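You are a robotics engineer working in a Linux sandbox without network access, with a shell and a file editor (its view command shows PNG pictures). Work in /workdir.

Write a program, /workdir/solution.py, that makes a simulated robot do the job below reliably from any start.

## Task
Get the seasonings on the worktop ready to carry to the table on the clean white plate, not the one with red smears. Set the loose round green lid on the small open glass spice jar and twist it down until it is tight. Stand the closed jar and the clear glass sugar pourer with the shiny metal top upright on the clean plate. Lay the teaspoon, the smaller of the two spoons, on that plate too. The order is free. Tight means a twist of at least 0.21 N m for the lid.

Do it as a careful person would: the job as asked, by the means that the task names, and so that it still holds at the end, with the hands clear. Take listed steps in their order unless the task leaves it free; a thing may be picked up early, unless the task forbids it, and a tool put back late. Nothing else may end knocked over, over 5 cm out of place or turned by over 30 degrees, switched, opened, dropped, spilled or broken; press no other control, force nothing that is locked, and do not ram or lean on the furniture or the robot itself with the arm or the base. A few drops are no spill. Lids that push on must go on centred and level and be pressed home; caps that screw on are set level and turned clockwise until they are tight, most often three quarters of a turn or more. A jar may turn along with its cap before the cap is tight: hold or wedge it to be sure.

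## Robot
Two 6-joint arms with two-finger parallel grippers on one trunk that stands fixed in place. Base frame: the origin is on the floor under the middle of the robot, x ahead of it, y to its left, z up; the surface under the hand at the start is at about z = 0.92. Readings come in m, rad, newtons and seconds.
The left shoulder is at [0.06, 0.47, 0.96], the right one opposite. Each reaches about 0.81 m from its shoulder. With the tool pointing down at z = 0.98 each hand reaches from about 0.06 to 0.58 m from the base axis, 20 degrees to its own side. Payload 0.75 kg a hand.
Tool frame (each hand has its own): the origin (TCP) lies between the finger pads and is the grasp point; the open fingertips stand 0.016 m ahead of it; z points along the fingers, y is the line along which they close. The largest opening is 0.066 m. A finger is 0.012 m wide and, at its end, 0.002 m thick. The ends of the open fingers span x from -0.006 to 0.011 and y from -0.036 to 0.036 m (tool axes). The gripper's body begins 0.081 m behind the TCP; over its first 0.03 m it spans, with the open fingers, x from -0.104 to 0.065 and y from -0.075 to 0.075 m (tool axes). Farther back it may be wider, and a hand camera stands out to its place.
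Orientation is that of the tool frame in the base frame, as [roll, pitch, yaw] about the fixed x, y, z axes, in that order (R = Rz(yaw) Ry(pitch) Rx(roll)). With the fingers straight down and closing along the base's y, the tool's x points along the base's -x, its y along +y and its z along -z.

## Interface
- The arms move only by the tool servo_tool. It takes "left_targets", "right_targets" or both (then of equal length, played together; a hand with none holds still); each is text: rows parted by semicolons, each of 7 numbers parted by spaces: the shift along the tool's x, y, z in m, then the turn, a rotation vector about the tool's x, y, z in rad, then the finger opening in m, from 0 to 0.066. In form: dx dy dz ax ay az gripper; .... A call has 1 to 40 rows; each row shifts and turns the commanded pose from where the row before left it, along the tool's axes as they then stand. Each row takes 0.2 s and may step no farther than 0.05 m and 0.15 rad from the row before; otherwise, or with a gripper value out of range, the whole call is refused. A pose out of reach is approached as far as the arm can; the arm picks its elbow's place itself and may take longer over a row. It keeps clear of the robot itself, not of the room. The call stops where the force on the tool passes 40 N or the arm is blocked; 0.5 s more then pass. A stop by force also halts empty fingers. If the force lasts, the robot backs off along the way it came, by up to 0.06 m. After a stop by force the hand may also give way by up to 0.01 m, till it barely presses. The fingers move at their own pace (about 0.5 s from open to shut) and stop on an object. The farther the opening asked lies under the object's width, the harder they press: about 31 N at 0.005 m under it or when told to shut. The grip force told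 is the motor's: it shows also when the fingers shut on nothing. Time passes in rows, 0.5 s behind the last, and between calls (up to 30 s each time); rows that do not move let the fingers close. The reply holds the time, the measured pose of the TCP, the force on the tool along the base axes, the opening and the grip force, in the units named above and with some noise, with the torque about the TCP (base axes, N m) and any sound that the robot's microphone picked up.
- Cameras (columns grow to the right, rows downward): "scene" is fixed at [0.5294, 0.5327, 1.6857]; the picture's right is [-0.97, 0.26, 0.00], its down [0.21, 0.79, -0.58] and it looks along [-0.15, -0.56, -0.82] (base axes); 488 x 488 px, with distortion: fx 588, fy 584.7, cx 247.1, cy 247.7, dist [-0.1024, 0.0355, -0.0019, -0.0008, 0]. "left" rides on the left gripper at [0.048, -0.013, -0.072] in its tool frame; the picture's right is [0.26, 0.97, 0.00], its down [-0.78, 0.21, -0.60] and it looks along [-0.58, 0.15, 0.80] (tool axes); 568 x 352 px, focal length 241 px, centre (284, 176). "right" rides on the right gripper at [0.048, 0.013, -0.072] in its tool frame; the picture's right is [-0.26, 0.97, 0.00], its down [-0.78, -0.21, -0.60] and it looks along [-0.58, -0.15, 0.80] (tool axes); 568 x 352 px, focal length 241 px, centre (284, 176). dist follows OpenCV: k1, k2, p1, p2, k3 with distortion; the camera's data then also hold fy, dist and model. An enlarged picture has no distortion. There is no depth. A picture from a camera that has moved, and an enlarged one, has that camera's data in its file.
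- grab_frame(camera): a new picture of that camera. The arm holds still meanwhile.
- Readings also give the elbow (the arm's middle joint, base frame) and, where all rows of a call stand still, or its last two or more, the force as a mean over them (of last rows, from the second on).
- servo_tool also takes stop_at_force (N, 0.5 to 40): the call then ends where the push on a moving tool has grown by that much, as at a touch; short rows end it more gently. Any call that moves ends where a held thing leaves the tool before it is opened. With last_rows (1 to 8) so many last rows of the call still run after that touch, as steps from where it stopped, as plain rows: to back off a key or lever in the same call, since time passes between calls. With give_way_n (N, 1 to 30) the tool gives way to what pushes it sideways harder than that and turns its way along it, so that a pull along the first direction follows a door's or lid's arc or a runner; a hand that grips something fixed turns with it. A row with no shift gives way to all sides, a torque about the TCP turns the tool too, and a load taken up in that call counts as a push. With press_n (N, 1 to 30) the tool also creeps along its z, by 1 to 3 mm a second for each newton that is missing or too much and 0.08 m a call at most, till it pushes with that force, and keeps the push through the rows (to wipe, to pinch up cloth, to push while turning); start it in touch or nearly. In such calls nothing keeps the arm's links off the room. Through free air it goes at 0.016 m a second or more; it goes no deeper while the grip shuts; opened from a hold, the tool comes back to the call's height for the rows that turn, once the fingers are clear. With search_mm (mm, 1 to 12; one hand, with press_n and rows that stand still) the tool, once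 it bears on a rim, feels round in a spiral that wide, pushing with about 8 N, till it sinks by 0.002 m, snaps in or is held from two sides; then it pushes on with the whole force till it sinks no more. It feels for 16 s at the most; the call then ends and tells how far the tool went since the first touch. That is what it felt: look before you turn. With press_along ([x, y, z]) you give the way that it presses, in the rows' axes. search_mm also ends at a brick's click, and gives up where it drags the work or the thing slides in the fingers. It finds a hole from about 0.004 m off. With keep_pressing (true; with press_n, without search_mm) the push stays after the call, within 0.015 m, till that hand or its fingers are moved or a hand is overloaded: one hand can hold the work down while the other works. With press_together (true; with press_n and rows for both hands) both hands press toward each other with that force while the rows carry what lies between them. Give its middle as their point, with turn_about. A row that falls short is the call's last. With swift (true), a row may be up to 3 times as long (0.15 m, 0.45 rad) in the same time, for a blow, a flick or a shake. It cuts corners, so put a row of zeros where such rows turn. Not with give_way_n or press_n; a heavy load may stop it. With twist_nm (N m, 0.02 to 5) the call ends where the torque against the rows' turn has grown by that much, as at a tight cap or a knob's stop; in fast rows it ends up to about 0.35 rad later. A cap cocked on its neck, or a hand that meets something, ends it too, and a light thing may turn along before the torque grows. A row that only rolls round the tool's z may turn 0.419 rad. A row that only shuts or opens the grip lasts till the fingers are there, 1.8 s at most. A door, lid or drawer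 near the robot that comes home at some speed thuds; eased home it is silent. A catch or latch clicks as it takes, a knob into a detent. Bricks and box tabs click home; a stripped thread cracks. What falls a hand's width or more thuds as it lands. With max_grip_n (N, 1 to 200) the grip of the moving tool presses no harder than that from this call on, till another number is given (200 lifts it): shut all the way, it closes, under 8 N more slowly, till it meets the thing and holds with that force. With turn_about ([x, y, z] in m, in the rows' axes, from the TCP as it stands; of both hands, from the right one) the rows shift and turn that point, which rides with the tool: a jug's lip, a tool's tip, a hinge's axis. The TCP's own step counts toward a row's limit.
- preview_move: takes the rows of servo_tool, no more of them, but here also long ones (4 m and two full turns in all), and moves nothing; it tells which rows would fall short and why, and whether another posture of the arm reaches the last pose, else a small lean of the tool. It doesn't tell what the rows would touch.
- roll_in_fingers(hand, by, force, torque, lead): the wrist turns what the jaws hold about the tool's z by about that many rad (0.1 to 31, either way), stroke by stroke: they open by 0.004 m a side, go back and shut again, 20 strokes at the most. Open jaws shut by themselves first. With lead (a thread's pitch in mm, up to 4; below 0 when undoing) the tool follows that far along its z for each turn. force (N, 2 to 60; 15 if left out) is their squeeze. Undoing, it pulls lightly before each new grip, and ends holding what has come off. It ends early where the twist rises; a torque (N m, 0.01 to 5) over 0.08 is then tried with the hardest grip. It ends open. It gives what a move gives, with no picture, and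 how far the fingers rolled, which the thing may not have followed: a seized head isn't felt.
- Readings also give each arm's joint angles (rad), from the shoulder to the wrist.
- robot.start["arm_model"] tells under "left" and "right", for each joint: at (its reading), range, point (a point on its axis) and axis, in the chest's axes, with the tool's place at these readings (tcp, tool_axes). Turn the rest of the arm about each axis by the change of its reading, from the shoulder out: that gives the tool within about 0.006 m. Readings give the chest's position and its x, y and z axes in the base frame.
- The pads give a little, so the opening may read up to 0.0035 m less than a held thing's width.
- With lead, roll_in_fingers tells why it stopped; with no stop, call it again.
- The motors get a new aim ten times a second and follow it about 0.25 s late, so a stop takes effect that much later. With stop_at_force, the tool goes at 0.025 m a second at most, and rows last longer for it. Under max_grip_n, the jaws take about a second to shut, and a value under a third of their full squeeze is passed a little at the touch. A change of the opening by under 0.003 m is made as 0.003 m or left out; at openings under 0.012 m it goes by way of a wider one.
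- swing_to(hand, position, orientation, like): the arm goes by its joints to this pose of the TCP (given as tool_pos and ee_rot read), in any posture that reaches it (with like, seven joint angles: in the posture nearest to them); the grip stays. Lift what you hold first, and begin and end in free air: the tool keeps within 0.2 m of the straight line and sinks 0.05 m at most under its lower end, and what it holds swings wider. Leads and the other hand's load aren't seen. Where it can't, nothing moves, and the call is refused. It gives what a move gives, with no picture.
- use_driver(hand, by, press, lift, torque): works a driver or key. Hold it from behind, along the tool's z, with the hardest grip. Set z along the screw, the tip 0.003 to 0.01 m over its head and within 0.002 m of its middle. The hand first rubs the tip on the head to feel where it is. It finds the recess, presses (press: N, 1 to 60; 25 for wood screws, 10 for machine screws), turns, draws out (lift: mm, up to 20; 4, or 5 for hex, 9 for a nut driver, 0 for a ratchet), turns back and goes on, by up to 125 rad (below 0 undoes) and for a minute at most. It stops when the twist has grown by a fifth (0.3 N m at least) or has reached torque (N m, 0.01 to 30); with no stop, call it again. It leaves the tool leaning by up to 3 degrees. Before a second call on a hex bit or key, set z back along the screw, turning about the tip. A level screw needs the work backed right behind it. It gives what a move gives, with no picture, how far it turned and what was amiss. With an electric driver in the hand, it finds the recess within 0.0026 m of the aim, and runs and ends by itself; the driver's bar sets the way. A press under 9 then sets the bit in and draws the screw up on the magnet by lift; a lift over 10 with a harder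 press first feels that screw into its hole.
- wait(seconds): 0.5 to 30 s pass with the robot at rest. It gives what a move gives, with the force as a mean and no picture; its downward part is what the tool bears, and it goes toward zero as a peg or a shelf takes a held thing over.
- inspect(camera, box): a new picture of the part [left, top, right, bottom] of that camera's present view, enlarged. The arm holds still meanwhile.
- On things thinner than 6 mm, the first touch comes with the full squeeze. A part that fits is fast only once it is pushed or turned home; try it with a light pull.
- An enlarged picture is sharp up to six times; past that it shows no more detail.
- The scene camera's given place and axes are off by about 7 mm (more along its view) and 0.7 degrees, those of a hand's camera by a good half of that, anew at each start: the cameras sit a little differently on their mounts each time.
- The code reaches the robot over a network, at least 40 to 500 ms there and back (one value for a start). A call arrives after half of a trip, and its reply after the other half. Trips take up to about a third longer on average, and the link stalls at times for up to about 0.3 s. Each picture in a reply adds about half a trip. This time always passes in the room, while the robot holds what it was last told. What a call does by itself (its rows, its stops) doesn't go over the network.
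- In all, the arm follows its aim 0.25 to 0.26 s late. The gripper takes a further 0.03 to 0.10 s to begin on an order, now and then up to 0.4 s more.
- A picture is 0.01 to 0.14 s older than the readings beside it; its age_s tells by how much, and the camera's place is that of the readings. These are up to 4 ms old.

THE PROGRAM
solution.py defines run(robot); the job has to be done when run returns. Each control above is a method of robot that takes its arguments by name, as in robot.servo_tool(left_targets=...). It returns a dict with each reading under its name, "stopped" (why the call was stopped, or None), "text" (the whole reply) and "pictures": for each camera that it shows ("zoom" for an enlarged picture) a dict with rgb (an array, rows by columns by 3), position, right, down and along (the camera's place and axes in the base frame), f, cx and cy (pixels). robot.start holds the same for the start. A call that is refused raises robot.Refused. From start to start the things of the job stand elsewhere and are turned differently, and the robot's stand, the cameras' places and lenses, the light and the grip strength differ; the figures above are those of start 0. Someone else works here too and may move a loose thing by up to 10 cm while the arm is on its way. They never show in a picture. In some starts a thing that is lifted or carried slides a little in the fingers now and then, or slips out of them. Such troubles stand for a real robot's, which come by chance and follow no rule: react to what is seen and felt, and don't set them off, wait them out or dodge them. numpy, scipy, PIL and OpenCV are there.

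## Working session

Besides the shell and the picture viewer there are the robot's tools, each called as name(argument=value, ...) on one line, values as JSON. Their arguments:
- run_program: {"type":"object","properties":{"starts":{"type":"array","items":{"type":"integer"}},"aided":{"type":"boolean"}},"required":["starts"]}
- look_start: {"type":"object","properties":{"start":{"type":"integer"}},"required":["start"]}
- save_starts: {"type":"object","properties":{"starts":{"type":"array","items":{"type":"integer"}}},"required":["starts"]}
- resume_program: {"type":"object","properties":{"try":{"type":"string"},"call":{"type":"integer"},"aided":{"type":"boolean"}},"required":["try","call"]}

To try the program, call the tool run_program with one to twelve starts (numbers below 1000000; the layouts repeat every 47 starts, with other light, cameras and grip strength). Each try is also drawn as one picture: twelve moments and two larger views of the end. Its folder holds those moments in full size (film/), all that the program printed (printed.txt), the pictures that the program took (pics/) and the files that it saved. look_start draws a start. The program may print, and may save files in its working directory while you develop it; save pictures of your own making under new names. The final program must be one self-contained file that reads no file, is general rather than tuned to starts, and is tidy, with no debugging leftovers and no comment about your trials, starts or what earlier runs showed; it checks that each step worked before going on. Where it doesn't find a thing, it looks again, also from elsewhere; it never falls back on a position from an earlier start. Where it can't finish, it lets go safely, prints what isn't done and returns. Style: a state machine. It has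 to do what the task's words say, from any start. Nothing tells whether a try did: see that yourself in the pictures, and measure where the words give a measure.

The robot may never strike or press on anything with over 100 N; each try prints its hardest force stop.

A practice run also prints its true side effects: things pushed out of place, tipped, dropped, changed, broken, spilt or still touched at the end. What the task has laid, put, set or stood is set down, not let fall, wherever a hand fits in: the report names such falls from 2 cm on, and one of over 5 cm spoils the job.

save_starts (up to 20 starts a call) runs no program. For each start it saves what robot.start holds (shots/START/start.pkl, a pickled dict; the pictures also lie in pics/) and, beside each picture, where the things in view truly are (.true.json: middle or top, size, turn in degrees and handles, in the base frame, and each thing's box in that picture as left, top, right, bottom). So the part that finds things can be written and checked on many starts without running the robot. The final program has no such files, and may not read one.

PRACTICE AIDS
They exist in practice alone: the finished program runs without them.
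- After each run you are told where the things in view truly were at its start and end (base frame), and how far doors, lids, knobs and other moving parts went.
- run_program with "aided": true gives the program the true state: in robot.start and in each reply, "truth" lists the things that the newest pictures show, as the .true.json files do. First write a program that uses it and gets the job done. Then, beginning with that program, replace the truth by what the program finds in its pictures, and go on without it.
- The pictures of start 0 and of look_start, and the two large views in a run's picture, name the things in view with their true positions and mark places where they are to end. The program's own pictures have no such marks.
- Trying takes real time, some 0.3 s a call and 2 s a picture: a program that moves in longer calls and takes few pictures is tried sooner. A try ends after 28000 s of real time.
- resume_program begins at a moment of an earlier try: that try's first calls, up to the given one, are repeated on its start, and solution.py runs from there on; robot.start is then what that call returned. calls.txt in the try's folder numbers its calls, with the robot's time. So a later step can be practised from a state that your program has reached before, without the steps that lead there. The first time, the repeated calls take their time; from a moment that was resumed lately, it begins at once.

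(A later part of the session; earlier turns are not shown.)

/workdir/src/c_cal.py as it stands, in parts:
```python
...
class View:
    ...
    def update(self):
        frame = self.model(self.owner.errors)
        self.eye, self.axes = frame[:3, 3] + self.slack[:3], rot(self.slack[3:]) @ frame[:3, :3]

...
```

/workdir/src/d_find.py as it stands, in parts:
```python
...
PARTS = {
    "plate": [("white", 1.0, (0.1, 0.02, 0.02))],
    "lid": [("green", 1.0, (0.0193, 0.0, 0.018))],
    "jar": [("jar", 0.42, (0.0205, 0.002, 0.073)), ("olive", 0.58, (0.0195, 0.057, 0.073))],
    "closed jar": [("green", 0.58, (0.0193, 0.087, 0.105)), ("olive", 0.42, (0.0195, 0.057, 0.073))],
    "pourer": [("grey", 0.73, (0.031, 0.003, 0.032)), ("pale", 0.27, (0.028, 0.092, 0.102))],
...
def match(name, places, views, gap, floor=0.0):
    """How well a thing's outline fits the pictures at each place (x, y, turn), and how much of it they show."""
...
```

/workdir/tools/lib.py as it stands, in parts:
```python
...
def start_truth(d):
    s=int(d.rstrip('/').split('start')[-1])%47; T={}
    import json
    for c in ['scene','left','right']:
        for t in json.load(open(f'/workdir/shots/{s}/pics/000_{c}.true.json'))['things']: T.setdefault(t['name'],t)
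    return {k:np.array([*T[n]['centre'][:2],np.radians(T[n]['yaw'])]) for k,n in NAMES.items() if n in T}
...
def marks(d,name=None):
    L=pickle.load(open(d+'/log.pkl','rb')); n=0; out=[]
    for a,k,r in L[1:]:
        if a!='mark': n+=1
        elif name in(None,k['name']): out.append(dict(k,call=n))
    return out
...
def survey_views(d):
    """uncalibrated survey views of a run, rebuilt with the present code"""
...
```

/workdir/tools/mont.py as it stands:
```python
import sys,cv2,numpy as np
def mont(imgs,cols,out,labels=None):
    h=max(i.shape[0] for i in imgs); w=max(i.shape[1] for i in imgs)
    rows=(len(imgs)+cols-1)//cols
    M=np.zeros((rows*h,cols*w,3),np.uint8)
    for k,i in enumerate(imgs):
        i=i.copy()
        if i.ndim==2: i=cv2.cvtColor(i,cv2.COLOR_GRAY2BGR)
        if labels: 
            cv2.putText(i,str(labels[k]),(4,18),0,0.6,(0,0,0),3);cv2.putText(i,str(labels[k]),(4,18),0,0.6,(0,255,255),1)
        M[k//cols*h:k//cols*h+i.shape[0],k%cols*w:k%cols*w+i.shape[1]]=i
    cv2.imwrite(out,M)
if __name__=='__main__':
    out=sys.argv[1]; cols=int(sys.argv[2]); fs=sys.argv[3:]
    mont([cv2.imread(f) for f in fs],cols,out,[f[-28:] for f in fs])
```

View /tmp/a.png

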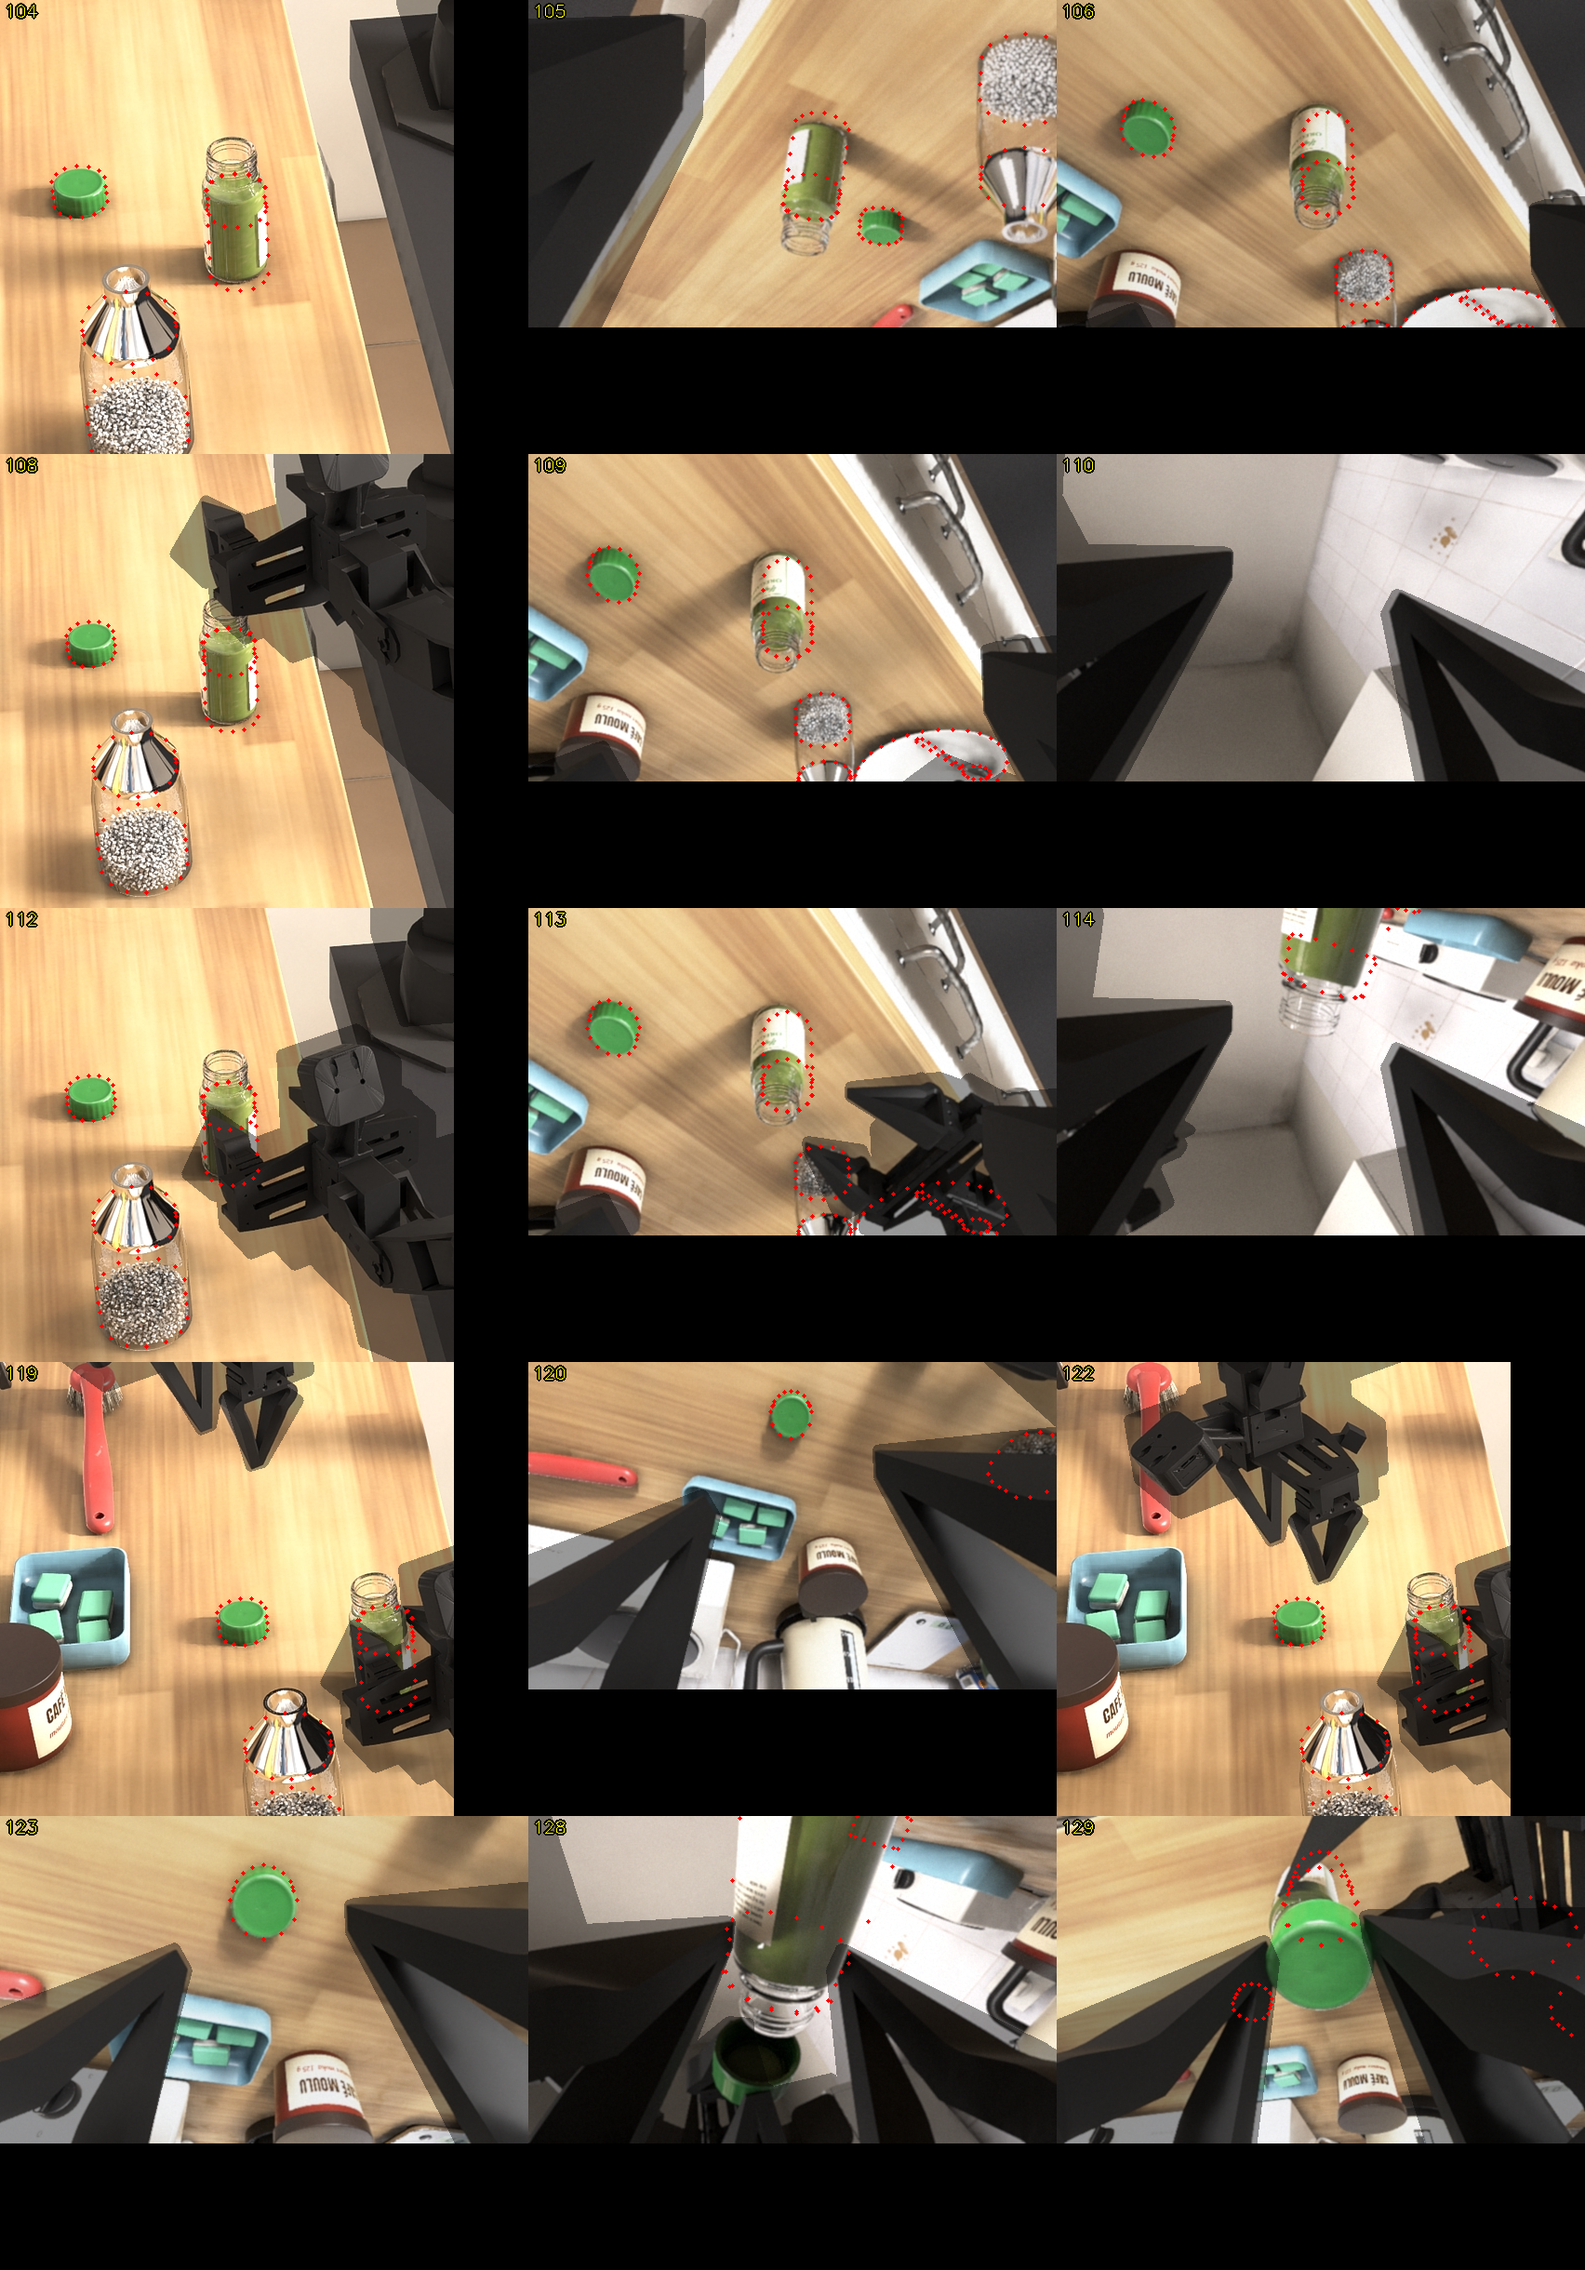

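```bash
cd /workdir && cat > tools/svy.py <<'E'
exec(open('/workdir/tools/lib.py').read())
def logged_survey(d):
    """survey views as the program had them after calibration (cached calibration from the first state snapshot)"""
    arms,V=survey_views(d); V=[v for v in V if v.zoom or v.owner.side!='scene']
    m=[m for m in marks(d,'state') if m['state']=='choose'][0]; s=pickle.loads(m['snap'])
    for v in V: v.owner.errors=s['own'][v.owner.side]['errors']; v.update()
    return V,s['scene']['places']
E
cat > /tmp/p10.py <<'E'
exec(open('/workdir/tools/svy.py').read())
for d in sorted(glob.glob('runs/01[356]_*')):
    if d=='runs/013_start30': continue
    V,P=logged_survey(d); T=start_truth(d); off=np.r_[(P['lid']-T['lid'])[:2],0]; o=[]
    for name,col,r,lo,levels in(('jar','olive',.0195,.057,np.arange(.058,.085,.001)),('pourer','grey',.031,.003,np.arange(.015,.07,.002))):
        sc=[]
        for h in levels:
            PARTS['x']=[(col,1.0,(r,lo,h))]; sc.append(match('x',(T[name]+off)[None],V,.002)[0][0])
        o.append('%s level %.0f (%.2f)'%(name,levels[np.argmax(sc)]*1e3,max(sc)))
    print(d[5:],*o,flush=True)
E
python3 /tmp/p10.py
```

```text
013_start0 jar level 65 (0.52) pourer level 29 (0.62)
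013_start3 jar level 65 (0.55) pourer level 29 (0.51)
013_start5 jar level 61 (0.66) pourer level 29 (0.64)
015_start12 jar level 65 (0.69) pourer level 29 (0.67)
015_start2 jar level 64 (0.57) pourer level 29 (0.59)
015_start4 jar level 67 (0.66) pourer level 29 (0.64)
015_start7 jar level 65 (0.61) pourer level 29 (0.58)
015_start8 jar level 64 (0.57) pourer level 29 (0.57)
016_start12 jar level 60 (0.71) pourer level 29 (0.68)
016_start13 jar level 63 (0.55) pourer level 29 (0.65)
016_start19 jar level 65 (0.54) pourer level 29 (0.54)
016_start22 jar level 65 (0.62) pourer level 29 (0.59)
016_start25 jar level 61 (0.63) pourer level 27 (0.53)
016_start26 jar level 67 (0.69) pourer level 29 (0.51)<string>:5: DeprecationWarning: Pickle, copy, and deepcopy support will be removed from itertools in Python 3.14.
```

```bash
cd /workdir; wc -l src/*; ls tools runs | head -100
```

```text
  106 src/a_kin.py
  219 src/b_arm.py
  277 src/c_cal.py
  115 src/d_find.py
  371 src/e_plan.py
  476 src/f_job.py
 1564 total
runs:
003_start0
004_start0
004_start14
004_start15
005_start14
006_start0
006_start23
006_start28
006_start7
007_start1
007_start29
008_start0
008_start21
009_start21
010_start21
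011_start21
012_start0
012_start21
012_start3
012_start5
013_start0
013_start3
013_start30
013_start5
014_start12
014_start13
014_start19
014_start2
014_start30
014_start4
014_start7
014_start8
015_start12
015_start2
015_start4
015_start7
015_start8
016_start12
016_start13
016_start19
016_start22
016_start25
016_start26

tools:
aims.py
align.py
ba.py
build.py
dry.py
ed.py
fit.py
geo.py
kin.py
lib.py
mont.py
ov.py
rd.py
replay_again.py
resume.py
stats_.py
sum.py
svy.py
tr.py
```

```bash
cd /workdir; cat src/a_kin.py src/b_arm.py
```

```text
"""Puts the teaspoon, the sugar pourer and the closed spice jar on the clean plate.

The arms calibrate themselves on the grain of the worktop, find the things by their shapes
and colours in the hand cameras, and work through the job as a state machine (class Job).
Lengths are in m, angles in rad; poses are 4 x 4 matrices in the base frame.
"""
import collections
import contextlib
import copy
import itertools

import cv2
import numpy as np
from scipy import ndimage
from scipy.spatial.transform import Rotation

TABLE = 0.92
OPEN = 0.066
SHOULDER = {"left": np.array([0.06, 0.47, 0.96]), "right": np.array([0.06, -0.47, 0.96])}
UPPER_ARM, FOREARM, HAND, ELBOW_SET = 0.30594, 0.3, 0.1997, 0.1974
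JOINT_LOW = np.array([-2.5, -1.7, 0.33, -2.0, -1.7, -2.93])
JOINT_HIGH = np.array([2.5, 1.25, 2.9, 2.0, 2.12, 2.93])
UP = np.array([0.0, 0.0, 1.0])


# ---------------------------------------------------------------- geometry

def rot_y(a):
    c, s = np.cos(a), np.sin(a)
    return np.array([[c, 0, s], [0, 1, 0], [-s, 0, c]])


def rot_z(a):
    c, s = np.cos(a), np.sin(a)
    return np.array([[c, -s, 0], [s, c, 0], [0, 0, 1]])


def rot(vector):
    return cv2.Rodrigues(np.asarray(vector, float))[0]


def rotvec(matrix):
    return Rotation.from_matrix(matrix).as_rotvec()


def pose(position=(0, 0, 0), axes=np.eye(3)):
    out = np.eye(4)
    out[:3, :3], out[:3, 3] = axes, position
    return out


def apply(frame, points):
    return np.asarray(points) @ frame[:3, :3].T + frame[:3, 3]


def shifted(frame, shift):
    return pose(frame[:3, 3] + shift, frame[:3, :3])


def difference(a, b):
    """Shift and turn that lead from pose b to pose a, in base axes."""
    return np.r_[a[:3, 3] - b[:3, 3], rotvec(a[:3, :3] @ b[:3, :3].T)]


def wrap(angle):
    return (angle + np.pi) % (2 * np.pi) - np.pi


def heading(angle):
    return np.array([np.cos(angle), np.sin(angle), 0.0])


def tool_axes(azimuth, pitch, roll=0.0):
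    """Fingers straight down at pitch 0, level toward the azimuth at pitch pi / 2."""
    return rot_z(azimuth) @ rot_y(np.pi - pitch) @ rot_z(roll)


def forward(side, q):
    waist = rot_z(q[0])
    fore = waist @ rot_y(q[1] + q[2])
    axes = fore @ rot_z(q[3]) @ rot_y(q[4]) @ rot_z(q[5])
    upper = waist @ rot_y(q[1] + ELBOW_SET)
    return pose(SHOULDER[side] + UPPER_ARM * upper[:, 2] + FOREARM * fore[:, 2] + HAND * axes[:, 2], axes)


def inverse(side, frame):
    """Joint angles for a tool pose, with the forearm rolled least; None if it is too far."""
    wrist = frame[:3, 3] - HAND * frame[:3, 2] - SHOULDER[side]
    cosine = (wrist @ wrist - UPPER_ARM ** 2 - FOREARM ** 2) / (2 * UPPER_ARM * FOREARM)
    if abs(cosine) > 1:
        return None
    bend = np.arccos(cosine)
    waist = np.arctan2(wrist[1], wrist[0])
    upper = (np.arctan2(np.hypot(*wrist[:2]), wrist[2])
             - np.arctan2(FOREARM * np.sin(bend), UPPER_ARM + FOREARM * cosine))
    m = (rot_z(waist) @ rot_y(upper + bend)).T @ frame[:3, :3]
    s = 1 if m[0, 2] >= 0 else -1
    return np.array([waist, upper - ELBOW_SET, bend + ELBOW_SET, np.arctan2(s * m[1, 2], s * m[0, 2]),
                     s * np.arccos(np.clip(m[2, 2], -1, 1)), np.arctan2(s * m[2, 1], -s * m[2, 0])])


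def jacobian(function, x):
    base = function(x)
    return np.array([difference(function(x + 1e-5 * e), base) / 1e-5 for e in np.eye(len(x))]).T


# ---------------------------------------------------------------- arms

# What calibration finds for an arm: joint offsets, shift and turn of the camera on its mount,
# shift of the fingers on the wrist, shift and tilt of the arm's foot.
ERROR_SPREAD = np.array([0.012] * 3 + [0.045] * 3 + [0.004] * 3 + [0.005] * 3 + [0.001] * 3
                        + [0.004, 0.004, 0.002, 0.003, 0.003])
# How far a joint's command runs ahead of it when it turns forward and backward: a part from
# friction alone (rad) and a part that grows with the weight it bears (rad per N m).
LAG_FORWARD = np.array([[0.002, 0.006, 0.006, 0, 0.001, 0], [0, -0.0019, -0.0008, 0, -0.007, 0]])
LAG_BACKWARD = np.array([[-0.002, -0.016, 0.0, 0, -0.007, 0], [0, -0.0042, -0.0022, 0, -0.009, 0]])
LEAST_TURN = np.array([0.001, 0.004, 0.001, 0, 0.001, 0])
# The hand behind its fingers as boxes in tool axes: finger rail, camera, housing, wrist.
HAND_BOXES = [((-0.03, 0.03), (-0.075, 0.075), (-0.111, -0.07)), ((0.02, 0.066), (-0.035, 0.035), (-0.1, -0.058)),
              ((-0.104, -0.03), (-0.03, 0.03), (-0.135, -0.085)), ((-0.035, 0.035), (-0.04, 0.04), (-0.24, -0.111))]
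HAND_CORNERS = np.array([(0, 0.033, 0.016), (0, -0.033, 0.016)] + [c for b in HAND_BOXES for c in itertools.product(*b)])
FINGER_HULL = np.array([[0.01, 0, 0.016], [-0.001, 0, 0.016], [0.01, 0.002, 0.016], [0.029, 0, -0.042],
                        [0.029, 0.015, -0.042], [0.024, 0.035, -0.046], [-0.016, 0, -0.065], [-0.012, 0.06, -0.055]])


class SceneCamera:
    """The fixed camera, treated like one on a hand that never moves."""

    side, joints, width = "scene", None, 0.0
    spread = np.array([1e-6] * 6 + [0.008] * 3 + [0.012] * 3 + [1e-6] * 8)

    def __init__(self):
        self.errors = np.zeros(len(self.spread))
        self.wood, self.plain_view = [0.44, -0.04, 5.0], None

    @staticmethod
    def tool_at(joints, errors=None):
        return np.eye(4)


class Arm:
    """One arm, steered in true poses: it allows for its own errors and for the friction in its joints."""

    spread = ERROR_SPREAD

    def __init__(self, robot, side):
        self.robot, self.side = robot, side
        self.errors = np.zeros(len(ERROR_SPREAD))
        self.grip, self.load = OPEN, 0.0
        self.wood, self.plain_view = [0.44, -0.04, 5.0], None
        self.note(robot.start)
        self.aim, self.adrift = self.joints, True

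    def note(self, reply):
        self.reply = reply
        self.width = reply[self.side + "_gripper_width"]
        q = np.delete(reply[self.side + "_joint angles"], 2) * ([-1, 1, 1, -1, 1, -1] if self.side == "left" else 1)
        slopes = jacobian(lambda x: forward(self.side, x), q)[:3]
        self.joints = q + np.linalg.pinv(slopes) @ (reply[self.side + "_tool_pos"] - forward(self.side, q)[:3, 3])

    def foot(self, errors):
        tilt = rot([errors[18], errors[19], 0])
        return pose(errors[15:18] + SHOULDER[self.side] - tilt @ SHOULDER[self.side], tilt)

    def tool_at(self, joints, errors=None):
        errors = self.errors if errors is None else errors
        return self.foot(errors) @ forward(self.side, joints + errors[:6]) @ pose(errors[12:15])

    @property
    def tool(self):
        return self.tool_at(self.joints)

    def finger_hulls(self):
        return [apply(self.tool, (FINGER_HULL + [0, self.width / 2, 0]) * [1, side, 1]) for side in (-1, 1)]

    def body_hulls(self):
        """Corners of the hand's parts, the forearm and the upper arm."""
        cube = 0.04 * np.array(list(itertools.product((-1, 1), repeat=3)))
        wrist, elbow = apply(self.tool, [0, 0, -HAND]), np.array(self.reply[self.side + "_elbow"])
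        return ([apply(self.tool, list(itertools.product(*box))) for box in HAND_BOXES]
                + [np.r_[wrist + cube, elbow + 1.5 * cube], np.r_[elbow + 1.5 * cube, SHOULDER[self.side] + 2 * cube]])

    def azimuth(self, point):
        return np.arctan2(*(point[:2] - SHOULDER[self.side][:2])[::-1])

    def reach(self, point):
        return np.linalg.norm(point[:2] - SHOULDER[self.side][:2])

    def solve(self, target, margin=0.0):
        """The joint readings at which the tool truly has this pose, or None if it is out of reach."""
        frame = np.linalg.inv(self.foot(self.errors)) @ target @ pose(-self.errors[12:15])
        q = inverse(self.side, frame)
        if q is not None and abs(q[4]) < 0.35:
            # The wrist is nearly straight: keep the hand in the arm's plane, or the forearm would flip.
            turn = wrap(self.azimuth(frame[:3, 3]) - np.arctan2(frame[1, 2], frame[0, 2]))
            q = inverse(self.side, pose(frame[:3, 3], rot_z(turn) @ frame[:3, :3])) if abs(turn) < 0.06 else None
        if q is None:
            return None
        q = q - self.errors[:6]
        return q if np.all(q > JOINT_LOW + margin) and np.all(q < JOINT_HIGH - margin) else None

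    def lag(self, q, ways):
        """How far the commands must run ahead before the joints follow, each going its way."""
        arms = np.sin([q[1] + ELBOW_SET, q[1] + q[2], q[1] + q[2] + q[4]])
        shares = arms * (np.array([6.4, 3.8, 0.7]) + 9.8 * self.load * np.array([UPPER_ARM, FOREARM, HAND]))
        torque = np.array([0, shares.sum(), shares[1:].sum(), 0, shares[2], 0])
        return np.where(ways > 0, LAG_FORWARD[0] + LAG_FORWARD[1] * torque, LAG_BACKWARD[0] + LAG_BACKWARD[1] * torque)

    def send(self, aims):
        """Plays joint commands as rows of servo_tool; tells whether all of them ran."""
        rows, frame = [], forward(self.side, self.aim)
        for a, b in zip([self.aim] + aims, aims):
            step = difference(forward(self.side, b), forward(self.side, a))
            parts = int(max(np.linalg.norm(step[:3]) / 0.046, np.linalg.norm(step[3:]) / 0.142)) + 1
            for k in range(1, parts + 1):
                target = forward(self.side, a + (b - a) * k / parts)
                row = np.linalg.inv(frame) @ target
                rows.append(" ".join(f"{v:.6f}" for v in (*row[:3, 3], *rotvec(row[:3, :3]), self.grip)))
                frame = target
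        self.aim = aims[-1]
        for k in range(0, len(rows), 40):
            self.note(self.robot.servo_tool(**{self.side + "_targets": "; ".join(rows[k:k + 40])}))
            if self.reply["stopped"] or "out of reach" in self.reply["text"]:
                self.aim, self.adrift = self.joints, True
                return False
        return True

    def lead(self, path):
        """The commands that lead the joints along a path of readings, each ahead by its lag."""
        lead, turned, aims = self.aim - self.joints, self.joints, []
        for q in path:
            moving = abs(q - turned) >= LEAST_TURN
            lead = np.where(moving, self.lag(q, np.sign(q - turned)), lead)
            turned = np.where(moving, q, turned)
            aims.append(turned + lead)
        return aims

    def follow(self, path):
        """Follows a path of readings, taking it up again after a stop that the posture explains: the servo falls
        short at a straight wrist, and friction reads as a large force at a straight elbow."""
        for _ in range(6):
            if self.send(self.lead(path)):
                return True
            if self.reply["stopped"] and not ("force" in self.reply["stopped"] and self.joints[2] < 0.9):
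                break
            self.anchor()
            path = path[np.argmin([np.linalg.norm(difference(self.tool_at(q), self.tool)) for q in path]):]
        return False

    def swing(self, target):
        """Goes to a pose joint by joint, for long ways high over the things."""
        start, end = self.joints, self.solve(target)
        step = difference(target, self.tool)
        count = max(np.linalg.norm(step[:3]) / 0.028, np.linalg.norm(step[3:]) / 0.1, abs(end - start).max() / 0.1)
        for rise in np.arange(0, 0.4, 0.04):
            path = [start + s * (end - start) - [0, rise * np.sin(np.pi * s), 0, 0, 0, 0] for s in ease(count)]
            heights = [apply(self.tool_at(q), HAND_CORNERS)[:, 2].min() for q in path]
            if min(heights) > min(heights[0], heights[-1]) - 0.008:
                break
        return self.follow(path)

    def glide(self, targets, pace):
        """Goes through poses in straight lines, by `pace` a row."""
        corners = [self.tool] + list(targets)
        steps = [difference(b, a) for a, b in zip(corners, corners[1:])]
        marks = np.cumsum([0] + [max(np.linalg.norm(s[:3]), 0.15 * np.linalg.norm(s[3:]), 1e-6) for s in steps])
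        path = []
        for s in ease(marks[-1] / pace):
            k = min(np.searchsorted(marks, s * marks[-1]), len(steps)) - 1
            part = steps[k] * (s * marks[-1] - marks[k]) / (marks[k + 1] - marks[k])
            path.append(self.solve(pose(corners[k][:3, 3] + part[:3], rot(part[3:]) @ corners[k][:3, :3]), -0.05))
        return self.follow([q for q in path if q is not None] or [self.joints])

    def settle(self, target, within=0.0013):
        """Corrects what friction has left over; the sticky shoulder is moved only if it must be."""
        weights = np.array([1 / 0.0003] * 3 + [1 / 0.005] * 3)
        for near in within * np.array([1, 1, 1.2, 1.5, 1.9, 2.3, 2.7, 3]):
            miss = difference(target, self.tool)
            if np.linalg.norm(miss[:3]) < near and np.linalg.norm(miss[3:]) < 12 * near:
                break
            slopes = jacobian(self.tool_at, self.joints) * weights[:, None]
            for shoulder in (1 / 0.01, 1e5):
                damping = np.diag([10, shoulder, 10, 50, 10, 10]) ** 2
                change = np.linalg.solve(slopes.T @ slopes + damping, slopes.T @ (miss * weights))
                if abs(change[1]) > 0.004:
                    break
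            ways = np.sign(change)
            slack = np.maximum(ways * (self.joints + self.lag(self.joints, ways) - self.aim) - LEAST_TURN / 2, 0)
            aim = self.aim + np.where(abs(change) >= LEAST_TURN, change + 0.8 * ways * slack * (LEAST_TURN > 0), 0)
            if not self.send([aim, aim]):
                break
        return np.linalg.norm(difference(target, self.tool)[:3])

    def anchor(self):
        """Ties the command to the arm's present place, after calls that leave it unknown."""
        here = forward(self.side, self.joints)
        with contextlib.suppress(self.robot.Refused):
            self.note(self.robot.swing_to(hand=self.side, position=here[:3, 3].tolist(),
                                          orientation=Rotation.from_matrix(here[:3, :3]).as_euler("xyz").tolist(),
                                          like=list(self.reply[self.side + "_joint angles"])))
            self.aim, self.adrift = self.joints if inverse(self.side, here) is None else inverse(self.side, here), False

    def roll(self, angle):
        """Turns the wrist alone; gives the torque that it then meets."""
        self.send([self.aim + [0, 0, 0, 0, 0, angle]])
        return -self.tool[:3, 2] @ self.reply[self.side + "_torque"]

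    def seek(self):
        """Presses what the hand holds down on a rim and feels round till it sinks; gives how far it sank."""
        rows = "; ".join([f"0 0 0 0 0 0 {self.grip}"] * 5)
        self.note(self.robot.servo_tool(**{self.side + "_targets": rows}, press_n=8, search_mm=5))
        self.aim, self.adrift = self.joints, True
        return -self.reply.get(f"the {self.side} tool went since the first touch", [0, 0, 0])[2]

    def set_grip(self, opening):
        self.grip = float(np.clip(opening, 0, OPEN))
        self.send([self.aim] * 2)


def ease(count):
    """Shares of a way that start and end gently, about `count` steps' worth."""
    t = np.linspace(0, 1, int(1.3 * count) + 3)[1:]
    return t - 0.8 * np.sin(2 * np.pi * t) / (2 * np.pi)
```

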